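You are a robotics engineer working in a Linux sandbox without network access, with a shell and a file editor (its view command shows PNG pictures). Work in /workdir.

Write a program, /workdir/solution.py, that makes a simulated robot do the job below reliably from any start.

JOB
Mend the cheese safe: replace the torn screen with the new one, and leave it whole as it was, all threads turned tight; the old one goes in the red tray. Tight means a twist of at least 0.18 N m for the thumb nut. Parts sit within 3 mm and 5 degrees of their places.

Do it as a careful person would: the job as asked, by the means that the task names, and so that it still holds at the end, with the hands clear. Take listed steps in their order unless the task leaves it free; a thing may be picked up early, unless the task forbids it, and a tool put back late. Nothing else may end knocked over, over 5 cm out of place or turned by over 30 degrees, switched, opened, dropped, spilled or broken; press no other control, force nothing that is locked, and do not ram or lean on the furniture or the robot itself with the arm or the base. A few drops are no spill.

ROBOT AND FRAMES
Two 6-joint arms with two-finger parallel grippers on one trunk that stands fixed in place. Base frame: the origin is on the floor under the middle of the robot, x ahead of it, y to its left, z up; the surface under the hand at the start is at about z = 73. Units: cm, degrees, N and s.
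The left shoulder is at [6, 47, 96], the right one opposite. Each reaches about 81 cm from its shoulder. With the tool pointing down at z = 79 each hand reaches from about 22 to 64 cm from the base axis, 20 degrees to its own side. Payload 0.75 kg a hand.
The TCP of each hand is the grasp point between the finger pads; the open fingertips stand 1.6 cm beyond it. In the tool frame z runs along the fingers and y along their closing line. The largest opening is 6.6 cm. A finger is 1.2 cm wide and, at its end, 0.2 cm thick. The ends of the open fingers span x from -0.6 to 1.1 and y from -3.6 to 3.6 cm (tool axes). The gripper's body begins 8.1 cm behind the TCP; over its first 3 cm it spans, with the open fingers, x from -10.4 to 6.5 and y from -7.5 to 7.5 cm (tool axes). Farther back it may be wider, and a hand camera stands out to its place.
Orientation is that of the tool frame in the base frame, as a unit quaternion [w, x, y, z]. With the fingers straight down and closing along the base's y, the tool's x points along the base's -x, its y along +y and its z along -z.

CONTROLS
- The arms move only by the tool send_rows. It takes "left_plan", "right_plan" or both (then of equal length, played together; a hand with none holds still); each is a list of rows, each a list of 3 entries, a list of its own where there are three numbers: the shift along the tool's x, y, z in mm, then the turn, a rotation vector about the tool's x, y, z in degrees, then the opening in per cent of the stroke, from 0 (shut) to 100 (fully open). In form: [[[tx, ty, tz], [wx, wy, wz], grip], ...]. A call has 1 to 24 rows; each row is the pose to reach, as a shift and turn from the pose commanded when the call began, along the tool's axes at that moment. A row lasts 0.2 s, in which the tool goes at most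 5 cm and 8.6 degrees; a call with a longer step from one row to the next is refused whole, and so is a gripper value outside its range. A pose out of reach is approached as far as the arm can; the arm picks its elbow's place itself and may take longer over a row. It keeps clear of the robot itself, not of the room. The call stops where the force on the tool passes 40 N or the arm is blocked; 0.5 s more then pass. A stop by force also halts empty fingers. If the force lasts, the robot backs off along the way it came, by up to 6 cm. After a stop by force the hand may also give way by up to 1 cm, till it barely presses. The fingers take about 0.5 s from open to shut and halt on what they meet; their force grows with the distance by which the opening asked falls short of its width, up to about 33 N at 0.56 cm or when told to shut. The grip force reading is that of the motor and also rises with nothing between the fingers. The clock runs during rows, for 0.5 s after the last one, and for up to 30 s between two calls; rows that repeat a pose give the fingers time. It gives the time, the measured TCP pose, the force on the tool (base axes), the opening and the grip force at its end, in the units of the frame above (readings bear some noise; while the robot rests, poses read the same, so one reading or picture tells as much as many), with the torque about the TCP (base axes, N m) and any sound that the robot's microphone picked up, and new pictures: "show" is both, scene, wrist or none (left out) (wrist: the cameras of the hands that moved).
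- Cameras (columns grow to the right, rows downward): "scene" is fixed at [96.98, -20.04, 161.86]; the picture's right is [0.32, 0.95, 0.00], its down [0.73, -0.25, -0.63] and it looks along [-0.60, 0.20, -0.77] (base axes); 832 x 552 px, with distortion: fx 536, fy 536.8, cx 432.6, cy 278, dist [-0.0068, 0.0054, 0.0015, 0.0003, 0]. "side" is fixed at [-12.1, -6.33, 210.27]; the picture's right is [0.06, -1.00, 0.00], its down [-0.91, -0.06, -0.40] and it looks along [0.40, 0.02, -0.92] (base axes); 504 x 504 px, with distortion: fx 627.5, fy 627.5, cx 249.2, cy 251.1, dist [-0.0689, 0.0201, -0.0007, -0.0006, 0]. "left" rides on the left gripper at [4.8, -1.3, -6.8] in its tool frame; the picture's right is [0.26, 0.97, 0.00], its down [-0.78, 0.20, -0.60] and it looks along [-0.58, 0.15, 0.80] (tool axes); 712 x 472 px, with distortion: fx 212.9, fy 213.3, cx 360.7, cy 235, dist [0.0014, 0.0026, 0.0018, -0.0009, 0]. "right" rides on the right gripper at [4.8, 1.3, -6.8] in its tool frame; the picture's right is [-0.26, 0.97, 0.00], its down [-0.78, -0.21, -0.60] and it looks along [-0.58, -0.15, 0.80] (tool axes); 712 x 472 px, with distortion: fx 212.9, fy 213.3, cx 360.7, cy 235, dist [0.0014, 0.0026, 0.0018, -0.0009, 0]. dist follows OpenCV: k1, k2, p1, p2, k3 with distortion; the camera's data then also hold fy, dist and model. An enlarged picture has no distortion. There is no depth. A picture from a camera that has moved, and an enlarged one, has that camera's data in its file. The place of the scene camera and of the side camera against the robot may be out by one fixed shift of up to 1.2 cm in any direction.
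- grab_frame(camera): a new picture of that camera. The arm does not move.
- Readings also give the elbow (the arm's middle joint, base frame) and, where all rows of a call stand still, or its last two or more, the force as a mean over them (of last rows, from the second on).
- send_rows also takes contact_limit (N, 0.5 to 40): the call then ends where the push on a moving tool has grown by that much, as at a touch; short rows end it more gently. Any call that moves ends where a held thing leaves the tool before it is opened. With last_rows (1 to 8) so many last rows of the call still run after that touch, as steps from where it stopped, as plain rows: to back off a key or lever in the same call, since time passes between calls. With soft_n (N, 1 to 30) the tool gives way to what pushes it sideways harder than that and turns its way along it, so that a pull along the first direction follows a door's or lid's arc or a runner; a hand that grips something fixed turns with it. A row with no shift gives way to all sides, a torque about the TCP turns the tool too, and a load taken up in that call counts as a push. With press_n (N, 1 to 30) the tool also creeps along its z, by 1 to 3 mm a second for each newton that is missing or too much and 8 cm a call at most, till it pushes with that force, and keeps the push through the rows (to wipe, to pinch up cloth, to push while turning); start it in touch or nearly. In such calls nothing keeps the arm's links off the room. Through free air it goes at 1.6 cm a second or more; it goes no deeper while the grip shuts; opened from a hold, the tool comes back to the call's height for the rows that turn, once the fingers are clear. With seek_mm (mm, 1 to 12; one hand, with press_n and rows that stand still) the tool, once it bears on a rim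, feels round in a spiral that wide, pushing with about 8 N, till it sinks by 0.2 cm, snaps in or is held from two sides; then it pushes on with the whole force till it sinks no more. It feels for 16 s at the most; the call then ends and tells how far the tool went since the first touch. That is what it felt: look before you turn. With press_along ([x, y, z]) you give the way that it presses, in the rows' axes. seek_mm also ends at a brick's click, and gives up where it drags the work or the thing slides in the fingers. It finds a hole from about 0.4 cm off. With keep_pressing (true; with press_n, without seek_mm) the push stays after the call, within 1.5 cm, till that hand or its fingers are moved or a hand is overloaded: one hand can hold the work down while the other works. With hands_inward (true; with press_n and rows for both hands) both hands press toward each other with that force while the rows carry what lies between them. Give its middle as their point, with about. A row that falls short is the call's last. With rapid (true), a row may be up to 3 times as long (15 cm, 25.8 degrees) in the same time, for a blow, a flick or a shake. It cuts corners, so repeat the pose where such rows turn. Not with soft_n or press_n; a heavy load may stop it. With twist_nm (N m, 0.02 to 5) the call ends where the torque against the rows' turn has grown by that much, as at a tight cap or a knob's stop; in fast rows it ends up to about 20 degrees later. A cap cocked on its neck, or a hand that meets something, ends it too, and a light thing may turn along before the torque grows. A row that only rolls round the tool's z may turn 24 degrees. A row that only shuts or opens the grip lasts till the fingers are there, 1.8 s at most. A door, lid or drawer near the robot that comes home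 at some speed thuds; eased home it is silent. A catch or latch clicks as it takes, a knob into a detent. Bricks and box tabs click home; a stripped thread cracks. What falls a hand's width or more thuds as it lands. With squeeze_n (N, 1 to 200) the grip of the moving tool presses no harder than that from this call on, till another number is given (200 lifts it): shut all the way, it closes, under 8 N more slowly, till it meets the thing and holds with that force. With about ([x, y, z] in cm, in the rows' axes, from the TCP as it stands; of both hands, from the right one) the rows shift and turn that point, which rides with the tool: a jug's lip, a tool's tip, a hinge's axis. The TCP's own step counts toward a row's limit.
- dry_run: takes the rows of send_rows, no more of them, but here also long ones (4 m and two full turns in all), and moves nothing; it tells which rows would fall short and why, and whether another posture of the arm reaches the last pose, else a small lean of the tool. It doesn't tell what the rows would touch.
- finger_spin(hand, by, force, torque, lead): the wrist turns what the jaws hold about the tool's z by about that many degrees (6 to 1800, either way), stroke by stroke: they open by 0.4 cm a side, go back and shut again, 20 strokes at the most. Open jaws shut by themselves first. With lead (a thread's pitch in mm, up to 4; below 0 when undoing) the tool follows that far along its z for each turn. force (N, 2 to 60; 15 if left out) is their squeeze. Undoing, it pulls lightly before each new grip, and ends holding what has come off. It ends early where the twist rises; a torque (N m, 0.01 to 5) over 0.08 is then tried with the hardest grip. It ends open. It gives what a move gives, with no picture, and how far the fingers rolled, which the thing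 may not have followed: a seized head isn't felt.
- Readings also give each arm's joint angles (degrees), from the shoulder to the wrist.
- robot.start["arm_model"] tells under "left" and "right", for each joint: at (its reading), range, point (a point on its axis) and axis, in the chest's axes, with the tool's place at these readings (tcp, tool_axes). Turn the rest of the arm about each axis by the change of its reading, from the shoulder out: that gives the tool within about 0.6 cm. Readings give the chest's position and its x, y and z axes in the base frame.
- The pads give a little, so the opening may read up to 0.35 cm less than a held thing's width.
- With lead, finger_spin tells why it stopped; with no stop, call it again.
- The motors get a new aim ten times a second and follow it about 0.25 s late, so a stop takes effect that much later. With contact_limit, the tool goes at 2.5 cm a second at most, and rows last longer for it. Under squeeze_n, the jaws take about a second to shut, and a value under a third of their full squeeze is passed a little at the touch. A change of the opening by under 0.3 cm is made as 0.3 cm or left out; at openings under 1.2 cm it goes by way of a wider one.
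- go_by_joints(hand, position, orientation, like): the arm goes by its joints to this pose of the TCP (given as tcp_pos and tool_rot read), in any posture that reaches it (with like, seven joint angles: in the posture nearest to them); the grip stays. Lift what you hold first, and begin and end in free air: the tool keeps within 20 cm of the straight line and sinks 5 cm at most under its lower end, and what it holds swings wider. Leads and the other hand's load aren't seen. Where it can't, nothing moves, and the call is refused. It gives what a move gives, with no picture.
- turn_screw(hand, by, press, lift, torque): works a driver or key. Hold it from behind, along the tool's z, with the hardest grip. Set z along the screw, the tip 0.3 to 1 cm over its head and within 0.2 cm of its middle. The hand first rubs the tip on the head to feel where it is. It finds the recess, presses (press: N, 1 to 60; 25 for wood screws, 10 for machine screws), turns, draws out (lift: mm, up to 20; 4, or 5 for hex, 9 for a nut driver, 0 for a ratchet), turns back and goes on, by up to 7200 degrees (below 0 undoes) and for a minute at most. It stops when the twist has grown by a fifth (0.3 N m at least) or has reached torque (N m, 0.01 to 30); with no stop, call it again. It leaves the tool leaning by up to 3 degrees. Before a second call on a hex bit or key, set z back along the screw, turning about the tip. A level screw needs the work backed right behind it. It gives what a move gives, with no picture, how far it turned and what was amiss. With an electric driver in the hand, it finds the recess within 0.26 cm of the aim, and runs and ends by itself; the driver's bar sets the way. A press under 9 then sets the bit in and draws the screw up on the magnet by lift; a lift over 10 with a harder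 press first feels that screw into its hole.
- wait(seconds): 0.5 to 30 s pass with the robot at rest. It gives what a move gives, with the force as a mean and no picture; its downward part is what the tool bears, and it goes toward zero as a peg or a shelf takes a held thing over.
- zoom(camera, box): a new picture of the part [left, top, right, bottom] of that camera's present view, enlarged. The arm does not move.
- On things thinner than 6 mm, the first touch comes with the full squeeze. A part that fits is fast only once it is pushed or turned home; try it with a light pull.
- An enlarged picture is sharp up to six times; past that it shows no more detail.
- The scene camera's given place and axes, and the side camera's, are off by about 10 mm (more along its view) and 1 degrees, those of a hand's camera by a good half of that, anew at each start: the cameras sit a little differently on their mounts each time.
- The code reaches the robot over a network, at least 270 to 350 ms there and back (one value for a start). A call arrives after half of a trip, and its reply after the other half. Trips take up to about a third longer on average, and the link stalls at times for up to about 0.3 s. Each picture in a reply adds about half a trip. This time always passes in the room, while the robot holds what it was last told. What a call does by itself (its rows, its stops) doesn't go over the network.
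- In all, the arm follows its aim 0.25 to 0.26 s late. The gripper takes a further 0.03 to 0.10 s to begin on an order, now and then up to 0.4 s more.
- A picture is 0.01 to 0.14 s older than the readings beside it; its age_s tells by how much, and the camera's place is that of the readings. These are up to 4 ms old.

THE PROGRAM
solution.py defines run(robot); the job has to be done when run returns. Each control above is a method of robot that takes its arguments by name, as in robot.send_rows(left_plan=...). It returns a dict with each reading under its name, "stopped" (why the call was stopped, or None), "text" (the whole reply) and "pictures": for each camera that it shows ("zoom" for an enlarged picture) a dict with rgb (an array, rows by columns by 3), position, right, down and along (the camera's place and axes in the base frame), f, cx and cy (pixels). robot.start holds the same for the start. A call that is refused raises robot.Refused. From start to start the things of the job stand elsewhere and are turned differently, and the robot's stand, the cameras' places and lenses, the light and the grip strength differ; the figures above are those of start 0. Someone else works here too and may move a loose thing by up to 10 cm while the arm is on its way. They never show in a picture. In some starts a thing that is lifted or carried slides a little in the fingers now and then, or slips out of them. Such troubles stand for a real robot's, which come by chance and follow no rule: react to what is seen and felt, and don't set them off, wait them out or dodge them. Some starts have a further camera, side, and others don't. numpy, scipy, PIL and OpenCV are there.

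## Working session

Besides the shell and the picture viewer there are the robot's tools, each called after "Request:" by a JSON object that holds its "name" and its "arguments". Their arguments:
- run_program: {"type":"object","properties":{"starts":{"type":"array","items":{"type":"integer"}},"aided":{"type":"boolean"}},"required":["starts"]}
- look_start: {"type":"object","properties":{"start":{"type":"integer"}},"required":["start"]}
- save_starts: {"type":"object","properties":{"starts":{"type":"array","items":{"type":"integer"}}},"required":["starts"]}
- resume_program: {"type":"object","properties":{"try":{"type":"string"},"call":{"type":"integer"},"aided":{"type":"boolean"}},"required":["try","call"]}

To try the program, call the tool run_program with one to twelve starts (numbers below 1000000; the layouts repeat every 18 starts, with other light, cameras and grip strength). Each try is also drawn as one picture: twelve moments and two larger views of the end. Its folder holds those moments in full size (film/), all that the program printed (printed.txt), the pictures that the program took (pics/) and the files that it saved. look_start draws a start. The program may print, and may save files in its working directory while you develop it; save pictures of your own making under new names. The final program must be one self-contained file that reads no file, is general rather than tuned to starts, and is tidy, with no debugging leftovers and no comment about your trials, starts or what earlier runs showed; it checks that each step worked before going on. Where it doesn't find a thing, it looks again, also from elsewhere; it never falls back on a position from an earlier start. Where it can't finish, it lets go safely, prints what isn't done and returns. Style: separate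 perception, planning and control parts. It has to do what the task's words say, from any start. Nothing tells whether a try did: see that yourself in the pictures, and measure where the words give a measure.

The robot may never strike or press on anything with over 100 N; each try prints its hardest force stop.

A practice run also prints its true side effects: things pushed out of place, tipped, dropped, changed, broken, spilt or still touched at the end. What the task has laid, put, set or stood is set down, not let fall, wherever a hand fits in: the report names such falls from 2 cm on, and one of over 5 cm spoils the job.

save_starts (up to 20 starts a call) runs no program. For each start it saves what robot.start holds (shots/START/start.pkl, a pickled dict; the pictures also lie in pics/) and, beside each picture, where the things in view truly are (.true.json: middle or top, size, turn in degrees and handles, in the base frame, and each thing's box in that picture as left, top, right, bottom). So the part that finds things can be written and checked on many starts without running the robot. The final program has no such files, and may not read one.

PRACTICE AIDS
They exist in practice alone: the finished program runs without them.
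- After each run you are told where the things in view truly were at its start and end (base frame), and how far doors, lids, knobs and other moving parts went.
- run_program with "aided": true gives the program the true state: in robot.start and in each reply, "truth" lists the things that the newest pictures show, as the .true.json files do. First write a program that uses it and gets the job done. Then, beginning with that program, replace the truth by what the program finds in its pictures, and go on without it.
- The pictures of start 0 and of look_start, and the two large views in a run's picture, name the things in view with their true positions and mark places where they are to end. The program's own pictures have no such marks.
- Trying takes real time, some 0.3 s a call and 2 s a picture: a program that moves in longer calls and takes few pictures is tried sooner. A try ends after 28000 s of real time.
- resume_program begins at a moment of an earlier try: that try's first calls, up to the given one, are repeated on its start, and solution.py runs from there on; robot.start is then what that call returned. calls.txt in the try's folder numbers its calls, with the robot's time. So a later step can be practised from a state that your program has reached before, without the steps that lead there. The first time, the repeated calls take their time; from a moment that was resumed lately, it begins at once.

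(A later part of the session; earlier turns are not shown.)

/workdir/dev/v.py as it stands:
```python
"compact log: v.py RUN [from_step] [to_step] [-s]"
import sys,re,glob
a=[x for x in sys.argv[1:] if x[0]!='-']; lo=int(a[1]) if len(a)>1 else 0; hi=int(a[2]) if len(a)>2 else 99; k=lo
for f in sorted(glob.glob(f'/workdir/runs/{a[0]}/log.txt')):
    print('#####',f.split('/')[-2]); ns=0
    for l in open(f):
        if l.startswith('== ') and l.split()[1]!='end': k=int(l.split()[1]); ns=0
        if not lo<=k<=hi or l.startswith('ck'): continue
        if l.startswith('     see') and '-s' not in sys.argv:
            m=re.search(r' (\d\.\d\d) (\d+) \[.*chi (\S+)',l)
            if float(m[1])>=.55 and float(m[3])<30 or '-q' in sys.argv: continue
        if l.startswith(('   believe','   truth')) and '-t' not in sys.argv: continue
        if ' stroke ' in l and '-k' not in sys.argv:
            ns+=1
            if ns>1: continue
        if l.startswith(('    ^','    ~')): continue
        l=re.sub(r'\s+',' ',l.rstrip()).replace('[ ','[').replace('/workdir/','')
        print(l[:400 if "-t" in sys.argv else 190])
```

Request:
{"name": "run_program", "arguments": {"starts": [0,1,2,3,4,5,6,7,8], "aided": true}}

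```text
start 0: the program ran to its end; ended at 332 s after 172 calls; force stops 0; side effects: none; picture: runs/023_start0/film.png
truly, at the start (base frame, cm): cheese safe middle [45.0, 12.9, 81.8], turned -84.0 degrees; new screen middle [61.1, 23.0, 80.4], turned -96.0 degrees; fly screen middle [45.7, 5.5, 81.6], turned 6.0 degrees; fly screen middle [52.3, 13.6, 81.6], turned -84.0 degrees; fly screen middle [44.2, 20.2, 81.6], turned 6.0 degrees; safe roof middle [45.0, 12.9, 90.2], turned -84.0 degrees; thumb nut middle [36.4, 19.7, 90.0], turned -84.0 degrees; thumb nut middle [53.5, 6.0, 90.0], turned -84.0 degrees; torn screen middle [37.6, 12.1, 81.6], turned -84.0 degrees; scrap tray top [55.4, -27.1, 73.4], turned 88.0 degrees; screen holder middle [61.1, 23.0, 74.5], turned -96.0 degrees; red tray middle [55.4, -27.1, 74.2], turned 88.0 degrees
truly, at the end (base frame, cm): cheese safe middle [45.0, 12.9, 81.8], turned -84.0 degrees; new screen middle [61.1, 23.0, 80.4], turned -96.0 degrees; fly screen middle [45.7, 5.5, 81.6], turned 6.0 degrees; fly screen middle [52.3, 13.6, 81.6], turned -84.0 degrees; fly screen middle [44.2, 20.2, 81.6], turned 6.0 degrees; safe roof middle [45.0, 12.9, 90.2], turned -84.0 degrees; thumb nut middle [36.4, 19.7, 90.0], turned -84.0 degrees; thumb nut middle [53.5, 6.0, 90.0], turned -84.0 degrees; torn screen middle [37.6, 12.1, 81.6], turned -84.0 degrees; scrap tray top [55.4, -27.1, 73.4], turned 88.0 degrees
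FAILED 1 find the new screen and the tray Trouble('neither hand can take roof')

start 1: the program ran to its end; ended at 2355 s after 1104 calls; force stops 0; side effects: none; picture: runs/023_start1/film.png
truly, at the start (base frame, cm): cheese safe middle [47.0, 7.0, 81.8], turned -87.0 degrees; new screen middle [54.6, 33.5, 80.4], turned -86.0 degrees; fly screen middle [47.4, -0.3, 81.6], turned 3.0 degrees; fly screen middle [54.4, 7.4, 81.6], turned -87.0 degrees; fly screen middle [46.7, 14.4, 81.6], turned 3.0 degrees; safe roof middle [47.0, 7.0, 90.2], turned -87.0 degrees; thumb nut middle [38.9, 14.4, 90.0], turned -87.0 degrees; thumb nut middle [55.2, -0.3, 90.0], turned -87.0 degrees; torn screen middle [39.6, 6.7, 81.6], turned -87.0 degrees; scrap tray top [57.3, -19.4, 73.4], turned -68.0 degrees; screen holder middle [54.6, 33.5, 74.5], turned -86.0 degrees
truly, at the end (base frame, cm): cheese safe middle [49.1, 5.2, 81.8], turned -112.0 degrees; new screen middle [42.3, 8.0, 81.6], turned -112.0 degrees; fly screen middle [46.3, -1.6, 81.6], turned -22.0 degrees; fly screen middle [56.0, 2.4, 81.6], turned -112.0 degrees; fly screen middle [51.9, 12.1, 81.6], turned -22.0 degrees; safe roof middle [49.1, 5.2, 90.2], turned -113.0 degrees; thumb nut middle [44.9, 15.3, 90.0], turned 118.0 degrees; thumb nut middle [53.4, -4.9, 90.0], turned 101.0 degrees; torn screen middle [59.5, -18.4, 73.7], turned -158.0 degrees; scrap tray top [57.9, -19.1, 73.4], turned -68.0 degrees

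start 2: the program ran to its end; ended at 1490 s after 658 calls; force stops 0; side effects: none; picture: runs/023_start2/film.png
truly, at the start (base frame, cm): cheese safe middle [43.8, -1.4, 81.8], turned -92.0 degrees; new screen middle [56.6, 30.7, 80.4], turned -98.0 degrees; fly screen middle [43.6, -8.8, 81.6], turned -2.0 degrees; fly screen middle [51.2, -1.6, 81.6], turned -92.0 degrees; fly screen middle [44.0, 6.0, 81.6], turned -2.0 degrees; safe roof middle [43.8, -1.4, 90.2], turned -92.0 degrees; thumb nut middle [36.3, 6.6, 90.0], turned -92.0 degrees; thumb nut middle [51.3, -9.4, 90.0], turned -92.0 degrees; torn screen middle [36.4, -1.2, 81.6], turned -92.0 degrees; scrap tray top [45.5, -25.1, 73.4], turned -88.0 degrees; red tray middle [45.5, -25.1, 74.2], turned -88.0 degrees; screen holder middle [56.6, 30.7, 74.5], turned -98.0 degrees
truly, at the end (base frame, cm): cheese safe middle [43.1, -2.1, 81.8], turned -96.0 degrees; new screen middle [35.8, -1.3, 81.6], turned -96.0 degrees; fly screen middle [42.3, -9.5, 81.6], turned -6.0 degrees; fly screen middle [50.5, -2.9, 81.6], turned -96.0 degrees; fly screen middle [43.9, 5.3, 81.6], turned -6.0 degrees; safe roof middle [43.1, -2.0, 90.2], turned -96.0 degrees; thumb nut middle [36.2, 6.5, 90.0], turned 113.0 degrees; thumb nut middle [50.0, -10.6, 90.0], turned 58.0 degrees; torn screen middle [44.3, -24.9, 73.7], turned -179.0 degrees; scrap tray top [45.8, -25.0, 73.4], turned -89.0 degrees; red tray middle [45.8, -25.0, 74.2], turned -89.0 degrees

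start 3: the program crashed; ended at 511 s after 211 calls; force stops 0; side effects: none; picture: runs/023_start3/film.png
truly, at the start (base frame, cm): cheese safe middle [45.1, -0.1, 81.8], turned -109.0 degrees; new screen middle [57.4, 27.0, 80.4], turned -122.0 degrees; fly screen middle [42.6, -7.1, 81.6], turned -19.0 degrees; fly screen middle [52.0, -2.5, 81.6], turned -109.0 degrees; fly screen middle [47.5, 6.9, 81.6], turned -19.0 degrees; safe roof middle [45.1, -0.1, 90.2], turned -109.0 degrees; thumb nut middle [40.2, 9.7, 90.0], turned -109.0 degrees; thumb nut middle [49.9, -10.0, 90.0], turned -109.0 degrees; torn screen middle [38.1, 2.3, 81.6], turned -109.0 degrees; scrap tray top [58.2, -24.0, 73.4], turned -99.0 degrees; red tray middle [58.2, -24.0, 74.2], turned -99.0 degrees; screen holder middle [57.4, 27.0, 74.5], turned -122.0 degrees
truly, at the end (base frame, cm): cheese safe middle [45.1, -0.2, 81.8], turned -109.0 degrees; new screen middle [57.4, 27.0, 80.4], turned -122.0 degrees; fly screen middle [42.6, -7.2, 81.6], turned -19.0 degrees; fly screen middle [52.1, -2.7, 81.6], turned -109.0 degrees; fly screen middle [47.5, 6.8, 81.6], turned -19.0 degrees; safe roof middle [45.1, -0.2, 90.2], turned -109.0 degrees; thumb nut middle [49.8, 49.0, 73.8], turned 169.0 degrees; thumb nut middle [40.0, -24.8, 73.8], turned 12.0 degrees; torn screen middle [38.1, 2.2, 81.6], turned -109.0 degrees; scrap tray top [58.2, -24.0, 73.4], turned -99.0 degrees; screen holder middle [57.4, 27.0, 74.5], turned -122.0 degrees; pink pastry box inner wall middle [70.5, 46.7, 40.6], turned to 0.0 degrees (shut 90.0, open 0.0)
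truly, parts that move: pink pastry box inner wall turns from 90 (shut) to 0 (open) degrees: 0 at the start, 0 to 0 on the way, 0 at the end
Traceback (most recent call last):
  File "solution.py", line 4, in run
    auto(robot)
    ~~~~^^^^^^^
  File "/workdir/dev/harness.py", line 116, in auto
    job=Job(r); record(job); return play(job,0,last)
                                    ~~~~^^^^^^^^^^^^
  File "/workdir/dev/harness.py", line 105, in play
    if r.truth: log('   truth',' '.join(f"[{t['name']} {t.get('centre')} {t['yaw']} {t.get('tilt')}]" for t in r.truth if t['name'] not in('fly screen','scrap tray')))
                               ~~~~~~~~^^^^^^^^^^^^^^^^^^^^^^^^^^^^^^^^^^^^^^^^^^^^^^^^^^^^^^^^^^^^^^^^^^^^^^^^^^^^^^^^^^^^^^^^^^^^^^^^^^^^^^^^^^^^^^^^^^^^^^^^^^^^^^^
  File "/workdir/dev/harness.py", line 105, in <genexpr>
    if r.truth: log('   truth',' '.join(f"[{t['name']} {t.get('centre')} {t['yaw']} {t.get('tilt')}]" for t in r.truth if t['name'] not in('fly screen','scrap tray')))
                                                                          ~^^^^^^^
KeyError: 'yaw'

start 4: the program ran to its end; ended at 1984 s after 902 calls; force stops 0; side effects: none; picture: runs/023_start4/film.png
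truly, at the start (base frame, cm): cheese safe middle [40.3, 8.0, 81.8], turned -96.0 degrees; new screen middle [56.4, 15.2, 80.4], turned -88.0 degrees; fly screen middle [39.5, 0.6, 81.6], turned -6.0 degrees; fly screen middle [47.7, 7.2, 81.6], turned -96.0 degrees; fly screen middle [41.1, 15.4, 81.6], turned -6.0 degrees; safe roof middle [40.3, 8.0, 90.2], turned -96.0 degrees; thumb nut middle [33.5, 16.6, 90.0], turned -96.0 degrees; thumb nut middle [47.1, -0.6, 90.0], turned -96.0 degrees; torn screen middle [33.0, 8.8, 81.6], turned -96.0 degrees; scrap tray top [53.0, -28.4, 73.4], turned -106.0 degrees; red tray middle [53.0, -28.4, 74.2], turned -106.0 degrees; screen holder middle [56.4, 15.2, 74.5], turned -88.0 degrees
truly, at the end (base frame, cm): cheese safe middle [40.3, 7.6, 81.8], turned -97.0 degrees; new screen middle [32.9, 8.5, 81.6], turned -97.0 degrees; fly screen middle [39.3, 0.3, 81.6], turned -7.0 degrees; fly screen middle [47.6, 6.7, 81.6], turned -97.0 degrees; fly screen middle [41.1, 14.9, 81.6], turned -7.0 degrees; safe roof middle [40.2, 7.6, 90.2], turned -97.0 degrees; thumb nut middle [33.6, 16.2, 90.0], turned 97.0 degrees; thumb nut middle [47.0, -1.1, 90.0], turned 67.0 degrees; torn screen middle [53.3, -28.5, 73.7], turned 165.0 degrees; scrap tray top [53.6, -28.3, 73.4], turned -106.0 degrees

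start 5: the program ran to its end; ended at 1790 s after 822 calls; force stops 0; side effects: none; picture: runs/023_start5/film.png
truly, at the start (base frame, cm): cheese safe middle [45.6, 6.7, 81.8], turned -106.0 degrees; new screen middle [63.8, 23.2, 80.4], turned -87.0 degrees; fly screen middle [43.5, -0.4, 81.6], turned -16.0 degrees; fly screen middle [52.7, 4.7, 81.6], turned -106.0 degrees; fly screen middle [47.6, 13.8, 81.6], turned -16.0 degrees; safe roof middle [45.6, 6.7, 90.2], turned -106.0 degrees; thumb nut middle [40.2, 16.3, 90.0], turned -106.0 degrees; thumb nut middle [50.9, -2.9, 90.0], turned -106.0 degrees; torn screen middle [38.5, 8.7, 81.6], turned -106.0 degrees; scrap tray top [49.9, -25.6, 73.4], turned -113.0 degrees; red tray middle [49.9, -25.6, 74.2], turned -113.0 degrees
truly, at the end (base frame, cm): cheese safe middle [46.6, 6.4, 81.8], turned -104.0 degrees; new screen middle [39.4, 8.2, 81.6], turned -104.0 degrees; fly screen middle [44.7, -0.8, 81.6], turned -14.0 degrees; fly screen middle [53.8, 4.6, 81.6], turned -104.0 degrees; fly screen middle [48.3, 13.6, 81.6], turned -14.0 degrees; safe roof middle [46.6, 6.5, 90.2], turned -104.0 degrees; thumb nut middle [40.9, 15.8, 90.0], turned 100.0 degrees; thumb nut middle [52.2, -3.0, 90.0], turned 74.0 degrees; torn screen middle [50.8, -23.3, 73.7], turned -113.0 degrees; scrap tray top [50.4, -25.2, 73.4], turned -113.0 degrees; red tray middle [50.4, -25.2, 74.2], turned -113.0 degrees

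start 6: the program ran to its end; ended at 1181 s after 565 calls; force stops 1, the hardest at 40 N; side effects: none; picture: runs/023_start6/film.png
truly, at the start (base frame, cm): cheese safe middle [40.5, 6.7, 81.8], turned -81.0 degrees; new screen middle [58.5, 30.3, 80.4], turned -95.0 degrees; fly screen middle [41.7, -0.6, 81.6], turned 9.0 degrees; fly screen middle [47.8, 7.9, 81.6], turned -81.0 degrees; fly screen middle [39.3, 14.0, 81.6], turned 9.0 degrees; safe roof middle [40.5, 6.7, 90.2], turned -81.0 degrees; thumb nut middle [31.6, 13.1, 90.0], turned -81.0 degrees; thumb nut middle [49.4, 0.3, 90.0], turned -81.0 degrees; scrap tray top [57.5, -24.1, 73.4], turned -86.0 degrees; red tray middle [57.5, -24.1, 74.2], turned -86.0 degrees
truly, at the end (base frame, cm): cheese safe middle [40.4, 6.4, 81.8], turned -77.0 degrees; fly screen middle [42.0, -0.9, 81.6], turned 13.0 degrees; fly screen middle [47.6, 8.0, 81.6], turned -77.0 degrees; fly screen middle [38.7, 13.6, 81.6], turned 13.0 degrees; safe roof middle [40.4, 6.4, 90.2], turned -77.0 degrees; thumb nut middle [31.1, 12.2, 90.0], turned 118.0 degrees; thumb nut middle [50.6, -46.7, 73.8], turned 74.0 degrees; torn screen middle [60.1, -23.9, 73.7], turned -176.0 degrees; scrap tray top [58.7, -24.0, 73.4], turned -85.0 degrees; red tray middle [58.7, -24.0, 74.2], turned -85.0 degrees
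FAILED 11 put the first nut back Moved('the first nut is not where it was')

start 7: the program ran to its end; ended at 1659 s after 859 calls; force stops 0; side effects: safe screen is still touched; picture: runs/023_start7/film.png
truly, at the start (base frame, cm): cheese safe middle [42.9, 3.6, 81.8], turned -69.0 degrees; new screen middle [50.7, 31.7, 80.4], turned -74.0 degrees; fly screen middle [45.5, -3.3, 81.6], turned 21.0 degrees; fly screen middle [49.9, 6.2, 81.6], turned -69.0 degrees; fly screen middle [40.3, 10.5, 81.6], turned 21.0 degrees; safe roof middle [42.9, 3.6, 90.2], turned -69.0 degrees; thumb nut middle [33.0, 8.1, 90.0], turned -69.0 degrees; thumb nut middle [52.9, -0.9, 90.0], turned -69.0 degrees; torn screen middle [36.0, 1.0, 81.6], turned -69.0 degrees; scrap tray top [46.3, -22.8, 73.4], turned -103.0 degrees; screen holder middle [50.7, 31.7, 74.5], turned -74.0 degrees; red tray middle [46.3, -22.8, 74.2], turned -103.0 degrees
truly, at the end (base frame, cm): cheese safe middle [45.1, -0.5, 81.8], turned -43.0 degrees; new screen middle [32.1, 10.9, 102.2], turned -43.0 degrees; fly screen middle [50.6, -5.5, 81.6], turned 47.0 degrees; fly screen middle [50.1, 4.9, 81.6], turned -43.0 degrees; fly screen middle [39.7, 4.5, 81.6], turned 47.0 degrees; safe roof middle [50.4, 54.5, 75.0], turned 0.0 degrees; thumb nut middle [36.0, 26.6, 73.8], turned 88.0 degrees; thumb nut middle [50.2, -45.1, 73.8], turned 56.0 degrees; torn screen middle [48.1, -22.9, 73.7], turned 167.0 degrees; scrap tray top [46.2, -22.8, 73.4], turned -103.0 degrees; red tray middle [46.2, -22.8, 74.2], turned -103.0 degrees; screen holder middle [50.5, 31.7, 74.5], turned -74.0 degrees
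FAILED 7 put in the new screen Trouble('the new screen has jammed')

start 8: the program ran to its end; ended at 1936 s after 1014 calls; force stops 0; side effects: safe nut is still touched; picture: runs/023_start8/film.png
truly, at the start (base frame, cm): cheese safe middle [40.0, -1.0, 81.8], turned -115.0 degrees; new screen middle [46.1, 29.5, 80.4], turned -110.0 degrees; fly screen middle [36.8, -7.7, 81.6], turned -25.0 degrees; fly screen middle [46.6, -4.2, 81.6], turned -115.0 degrees; fly screen middle [43.1, 5.6, 81.6], turned -25.0 degrees; safe roof middle [40.0, -1.0, 90.2], turned -115.0 degrees; thumb nut middle [36.3, 9.3, 90.0], turned -115.0 degrees; thumb nut middle [43.6, -11.4, 90.0], turned -115.0 degrees; torn screen middle [33.3, 2.1, 81.6], turned -115.0 degrees; scrap tray top [36.9, -25.9, 73.4], turned -108.0 degrees; red tray middle [36.9, -25.9, 74.2], turned -108.0 degrees; screen holder middle [46.1, 29.5, 74.5], turned -110.0 degrees
truly, at the end (base frame, cm): cheese safe middle [40.0, -0.6, 81.8], turned -117.0 degrees; new screen middle [33.4, 2.7, 81.6], turned -117.0 degrees; fly screen middle [36.7, -7.2, 81.6], turned -27.0 degrees; fly screen middle [46.6, -4.0, 81.6], turned -117.0 degrees; fly screen middle [43.3, 6.0, 81.6], turned -27.0 degrees; safe roof middle [40.1, -0.6, 90.2], turned -117.0 degrees; thumb nut middle [36.5, 9.8, 90.0], turned 75.0 degrees; thumb nut middle [43.9, -10.7, 95.1], turned 118.0 degrees; torn screen middle [37.4, -23.4, 73.7], turned -108.0 degrees; scrap tray top [37.3, -25.3, 73.4], turned -108.0 degrees; red tray middle [37.3, -25.3, 74.2], turned -108.0 degrees; screen holder middle [46.0, 29.5, 74.5], turned -110.0 degrees
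FAILED 11 put the first nut back Trouble('the first nut would not go into its place')
```

```bash
cd /workdir; sed -i "s/{t\['yaw'\]}/{t.get('yaw')}/g" dev/harness.py; for s in 0 1 2; do python3 dev/v.py "023_start$s" -q | grep -v "coax\| stroke \|^ File\|^ [a-z]*[.(]\|^ try\|^ return\|hover\|grasp\| park " | cut -c1-150; done
```

```text
##### 023_start0
== 0 find the safe n0 t0.0 real 0
== 1 find the new screen and the tray n42 t95.1 real 83
n66 t126.1 SETBACK Trouble('neither hand can take roof')
n92 t175.3 SETBACK Trouble('neither hand can take roof')
n118 t221.8 SETBACK Trouble('neither hand can take roof')
n144 t268.3 SETBACK Trouble('neither hand can take roof')
n170 t314.8 SETBACK Trouble('neither hand can take roof')
Traceback (most recent call last):
core.Trouble: neither hand can take roof

##### 023_start1
== 0 find the safe n0 t0.0 real 0
== 1 find the new screen and the tray n42 t94.3 real 83
== 2 take off the first nut n66 t123.9 real 115
n66 t123.9 plan right 42 5.17 81.17
== 3 take off the second nut n185 t415.2 real 767
n185 t415.2 plan left 0 -194.22 105.78
== 4 take off the roof n243 t551.5 real 1034
n243 t551.5 take roof left -43.81 6
== 5 pull out the torn screen n266 t589.4 real 1074
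n271 t600.4 tear 0 [5.77 6.63]
== 6 lay the torn screen in the tray n286 t625.1 real 1102
== 7 put in the new screen n311 t676.0 real 1145
n311 t676.0 hold left 0 [-0. -0. 12.52 -127.28 -127.28 -0. ]
n351 t741.3 ends 1 [0.03 0.37 -0.69 0. 0.32 0.4 ] visionerr [-0.08 -0.02 0.08]
n355 t753.8 ends 2 [0.04 0.14 -0.69 0.01 0.14 -0.66] visionerr [-0.06 0.05 0.07]
n370 t774.8 seated [-0.03 -0.01 0.17 0. 0. -0. ]
== 8 put the roof back n370 t774.8 real 1252
n370 t774.8 take roof left 13.44 6
n412 t853.6 ends 1 [0.06 0.08 -1.11 -0.16 -0.02 0.81] visionerr [0.07 -0.11 0.05]
n418 t873.7 ends 2 [-0.11 -0.04 -1.75 0.06 0.27 0.26] visionerr [-0.08 -0.08 0.05]
n436 t912.4 ends 1 [-0.73 2.1 -2.09 -1.05 1.58 0.31] visionerr [0.03 -0.06 0.1 ]
n442 t932.3 ends 2 [0.43 1.93 -2.01 -0.26 1.02 0.37] visionerr [0.3 0.09 0.06]
n464 t971.2 ends 1 [-2.12 -0.83 -0.77 0.97 3.05 -0.5 ] visionerr [0.11 -0.46 -0.04]
n470 t992.2 ends 2 [-0.97 1.57 0.37 -0.54 2.18 -1.84] visionerr [-0.03 -0.07 0.14]
n490 t1029.4 ends 1 [-0.09 0.02 -0.71 -0.24 -0.14 -0.94] visionerr [-0.07 0.08 0.07]
n496 t1049.5 ends 2 [0.1 0.07 -1.4 -0.12 -0.16 -1.66] visionerr [-0.08 0.01 0.06]
n502 t1059.0 seated [0.01 -0.02 0.02 0.06 0.08 -0.07]
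== 9 put the second nut back n502 t1059.0 real 1581
n502 t1059.0 take second nut left -26.29 0
n531 t1114.8 ends 1 [-0.1 -0.03 -0.43] visionerr [-0.02 0.01 -0.03]
== 10 tighten the second nut n536 t1122.9 real 1651
n536 t1122.9 plan left 0 -189.66 110.34
 !! call 577 send_rows {'stopped': 'stopped in row 7 (left hand): the torque grew by the amount asked; the commanded pose is now the measured one'}
n587 t1257.5 nip second nut -0.02 0.16 [0.13 0.22 0.25 0.27 0.12]
n595 t1269.2 nip second nut -0.03 0.16 [0.18 0.32 0.27 0.26 0.06]
== 11 put the first nut back n601 t1282.9 real 1891
n601 t1282.9 take first nut right -3.0 24
n634 t1343.8 ends 1 [-0.01 -0.19 -0.05] visionerr [-0.05 -0.09 -0.05]
n646 t1369.6 ends 1 [0.04 -0.19 0.13] visionerr [-0.06 -0.04 -0.07]
n659 t1396.8 ends 1 [0. -0.17 -0.1 ] visionerr [0.02 -0.09 -0.1 ]
n671 t1422.2 ends 1 [-0.01 -0.1 0.04] visionerr [-0.05 -0.09 -0.06]
n683 t1448.2 ends 1 [0.15 -0.2 -0.02] visionerr [-0.05 -0.04 -0.12]
n696 t1474.9 ends 1 [0.07 -0.19 -0.14] visionerr [0.03 -0.12 -0.14]
n698 t1477.2 SETBACK Trouble('the first nut would not go into its place')
n716 t1509.6 ends 1 [0.09 -0.24 0.09] visionerr [-0. -0.1 -0.11]
n729 t1536.1 ends 1 [0.14 -0.19 0.04] visionerr [-0.06 -0.05 -0.06]
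n742 t1562.8 ends 1 [0.09 -0.3 0.2 ] visionerr [-0.05 -0.1 -0.1 ]
n755 t1589.5 ends 1 [0.04 -0.24 0.12] visionerr [-0.01 -0.05 -0.08]
n771 t1619.7 ends 1 [0.14 -0.25 0.19] visionerr [0. -0.06 -0.11]
n785 t1648.1 ends 1 [0.18 -0.22 0.06] visionerr [-0.03 -0.11 -0.14]
n788 t1651.2 SETBACK Trouble('the first nut would not go into its place')
n806 t1684.7 ends 1 [0.1 -0.17 0.1 ] visionerr [-0.08 -0.09 -0.1 ]
n820 t1712.4 ends 1 [0.14 -0.22 0.02] visionerr [-0.04 -0.05 -0.08]
n833 t1739.1 ends 1 [0.07 -0.03 0.06] visionerr [-0.02 -0.12 -0.04]
n845 t1764.5 ends 1 [0.01 -0.24 0.39] visionerr [-0.01 -0.07 -0.11]
n857 t1789.9 ends 1 [-0.04 -0.1 -0.1 ] visionerr [-0.04 -0.13 0. ]
n869 t1816.5 ends 1 [0.02 -0.15 -0.02] visionerr [-0.13 -0.08 0.08]
n872 t1820.0 SETBACK Trouble('the first nut would not go into its place')
n890 t1852.7 ends 1 [0.12 -0.18 0.27] visionerr [-0.1 -0.08 -0.03]
n903 t1879.8 ends 1 [0.01 -0.15 0.06] visionerr [-0.03 -0.09 -0.04]
n915 t1905.2 ends 1 [0.02 -0.15 0.12] visionerr [-0.03 -0.08 -0.08]
n929 t1933.6 ends 1 [-0.01 -0.2 0.03] visionerr [-0.09 -0.02 -0.07]
n943 t1961.6 ends 1 [0.09 -0.19 -0.03] visionerr [-0.09 -0.02 -0.03]
n957 t1989.6 ends 1 [0.1 -0.24 0.09] visionerr [-0.05 -0.1 -0.01]
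n959 t1991.7 SETBACK Trouble('the first nut would not go into its place')
n977 t2024.3 ends 1 [0.04 -0.18 -0.33] visionerr [-0.1 -0.06 -0.03]
== 12 tighten the first nut n982 t2032.5 real 2649
n982 t2032.5 plan right 42 -16.1 99.9
 !! call 1082 send_rows {'stopped': 'stopped in row 7 (right hand): the torque grew by the amount asked; the commanded pose is now the measured one'}
n1090 t2328.9 nip first nut -0.02 0.08 [0.37 0.33]
n1097 t2338.3 nip first nut -0.02 0.08 [0.21 0.33 0.42]
== 13 draw the hands clear n1103 t2350.9 real 3129
== end n1104 t2355.2 real 3131
##### 023_start2
== 0 find the safe n0 t0.0 real 0
== 1 find the new screen and the tray n42 t93.1 real 79
== 2 take off the first nut n66 t121.5 real 116
n66 t121.5 plan right 30 -38.15 117.85
== 3 take off the second nut n139 t351.0 real 608
n139 t351.0 plan left 0 -202.93 97.07
== 4 take off the roof n204 t497.7 real 896
n204 t497.7 take roof right 50.42 18
== 5 pull out the torn screen n226 t536.8 real 936
n231 t549.0 tear 0 [5.62 7.53]
== 6 lay the torn screen in the tray n246 t574.6 real 970
== 7 put in the new screen n270 t621.3 real 1018
n270 t621.3 hold left 0 [0. 1.06 12.51 122.05 122.05 -10.68]
n309 t687.2 ends 1 [-0.68 0.58 -1.11 -0.98 0.52 0.13] visionerr [-0.03 0.08 0.23]
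n313 t699.8 ends 2 [-0.02 0.25 -0.87 0.14 0.21 0.19] visionerr [0. -0.02 0.19]
n329 t723.8 ends 1 [0. -0.55 -0.54 -0.05 -0.5 0.61] visionerr [-0.05 0.06 0.26]
n333 t736.2 ends 2 [-0.02 -0. -0.26 0.05 -0. -0.33] visionerr [0.02 0.11 0.35]
n348 t757.7 seated [-0.03 -0.03 0.2 0. 0. 0. ]
== 8 put the roof back n348 t757.7 real 1179
n348 t757.7 take roof right 9.22 18
n390 t835.8 ends 1 [0.06 0.03 -0.41 0.06 0.05 0.39] visionerr [-0.06 -0.08 0.09]
n396 t855.6 ends 2 [0.03 0.04 -1.16 0.06 0.11 0.12] visionerr [-0.14 -0.04 0.07]
n413 t885.0 ends 1 [-0.21 -0.1 -0.7 -0.12 -0.05 0.37] visionerr [-0.09 0.06 0.13]
n419 t904.9 ends 2 [-0.06 -0.01 -0.99 -0.01 0.03 -0.44] visionerr [-0.05 0.02 0.08]
n425 t913.1 seated [0.02 0. 0.02 -0.13 -0.02 0.01]
== 9 put the second nut back n425 t913.1 real 1350
n425 t913.1 take second nut left -35.76 0
n455 t969.9 ends 1 [0.02 -0.1 -0.47] visionerr [-0.07 -0.08 -0.07]
== 10 tighten the second nut n460 t978.0 real 1422
n460 t978.0 plan left 0 -203.62 96.38
 !! call 496 send_rows {'stopped': 'stopped in row 6 (left hand): the torque grew by the amount asked; the commanded pose is now the measured one'}
n506 t1109.4 nip second nut -0.06 0.16 [0.13 0.17 0.24 0.2 0.39 0.35]
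n513 t1119.1 nip second nut -0.07 0.16 [0.22 0.35 0.19]
== 11 put the first nut back n519 t1132.4 real 1671
n519 t1132.4 take first nut right -0.0 6
 !! call 532 send_rows {'stopped': 'stopped in row 8 (right hand): the held thing left the tool; the commanded pose is now the measured one'}
n532 t1153.8 SETBACK Stopped('the right arm stopped in row 8 (right hand): the held thing left the tool; the commanded pose is now the measured one')
n543 t1169.9 found first nut [50.35 -46.93 72.86 0.81 -0.12 -90. ]
n543 t1169.9 take first nut right 0.09 6
n570 t1218.0 ends 1 [-0.02 -0.13 -0.81] visionerr [-0.06 -0.05 -0.01]
== 12 tighten the first nut n575 t1225.4 real 1750
n575 t1225.4 plan right 12 -42.02 121.98
 !! call 630 send_rows {'stopped': 'stopped in row 6 (right hand): the torque grew by the amount asked; the commanded pose is now the measured one'}
n638 t1455.4 nip first nut -0.01 0.14 [0.19 0.25 0.25 0.35 0.33]
n643 t1462.7 nip first nut -0.01 0.14 [0.2 0.08]
n651 t1473.3 nip first nut -0.03 0.14 [0.19 0.11 0.1 0.3 0.4 ]
== 13 draw the hands clear n657 t1485.9 real 2156
== end n658 t1489.7 real 2158
```

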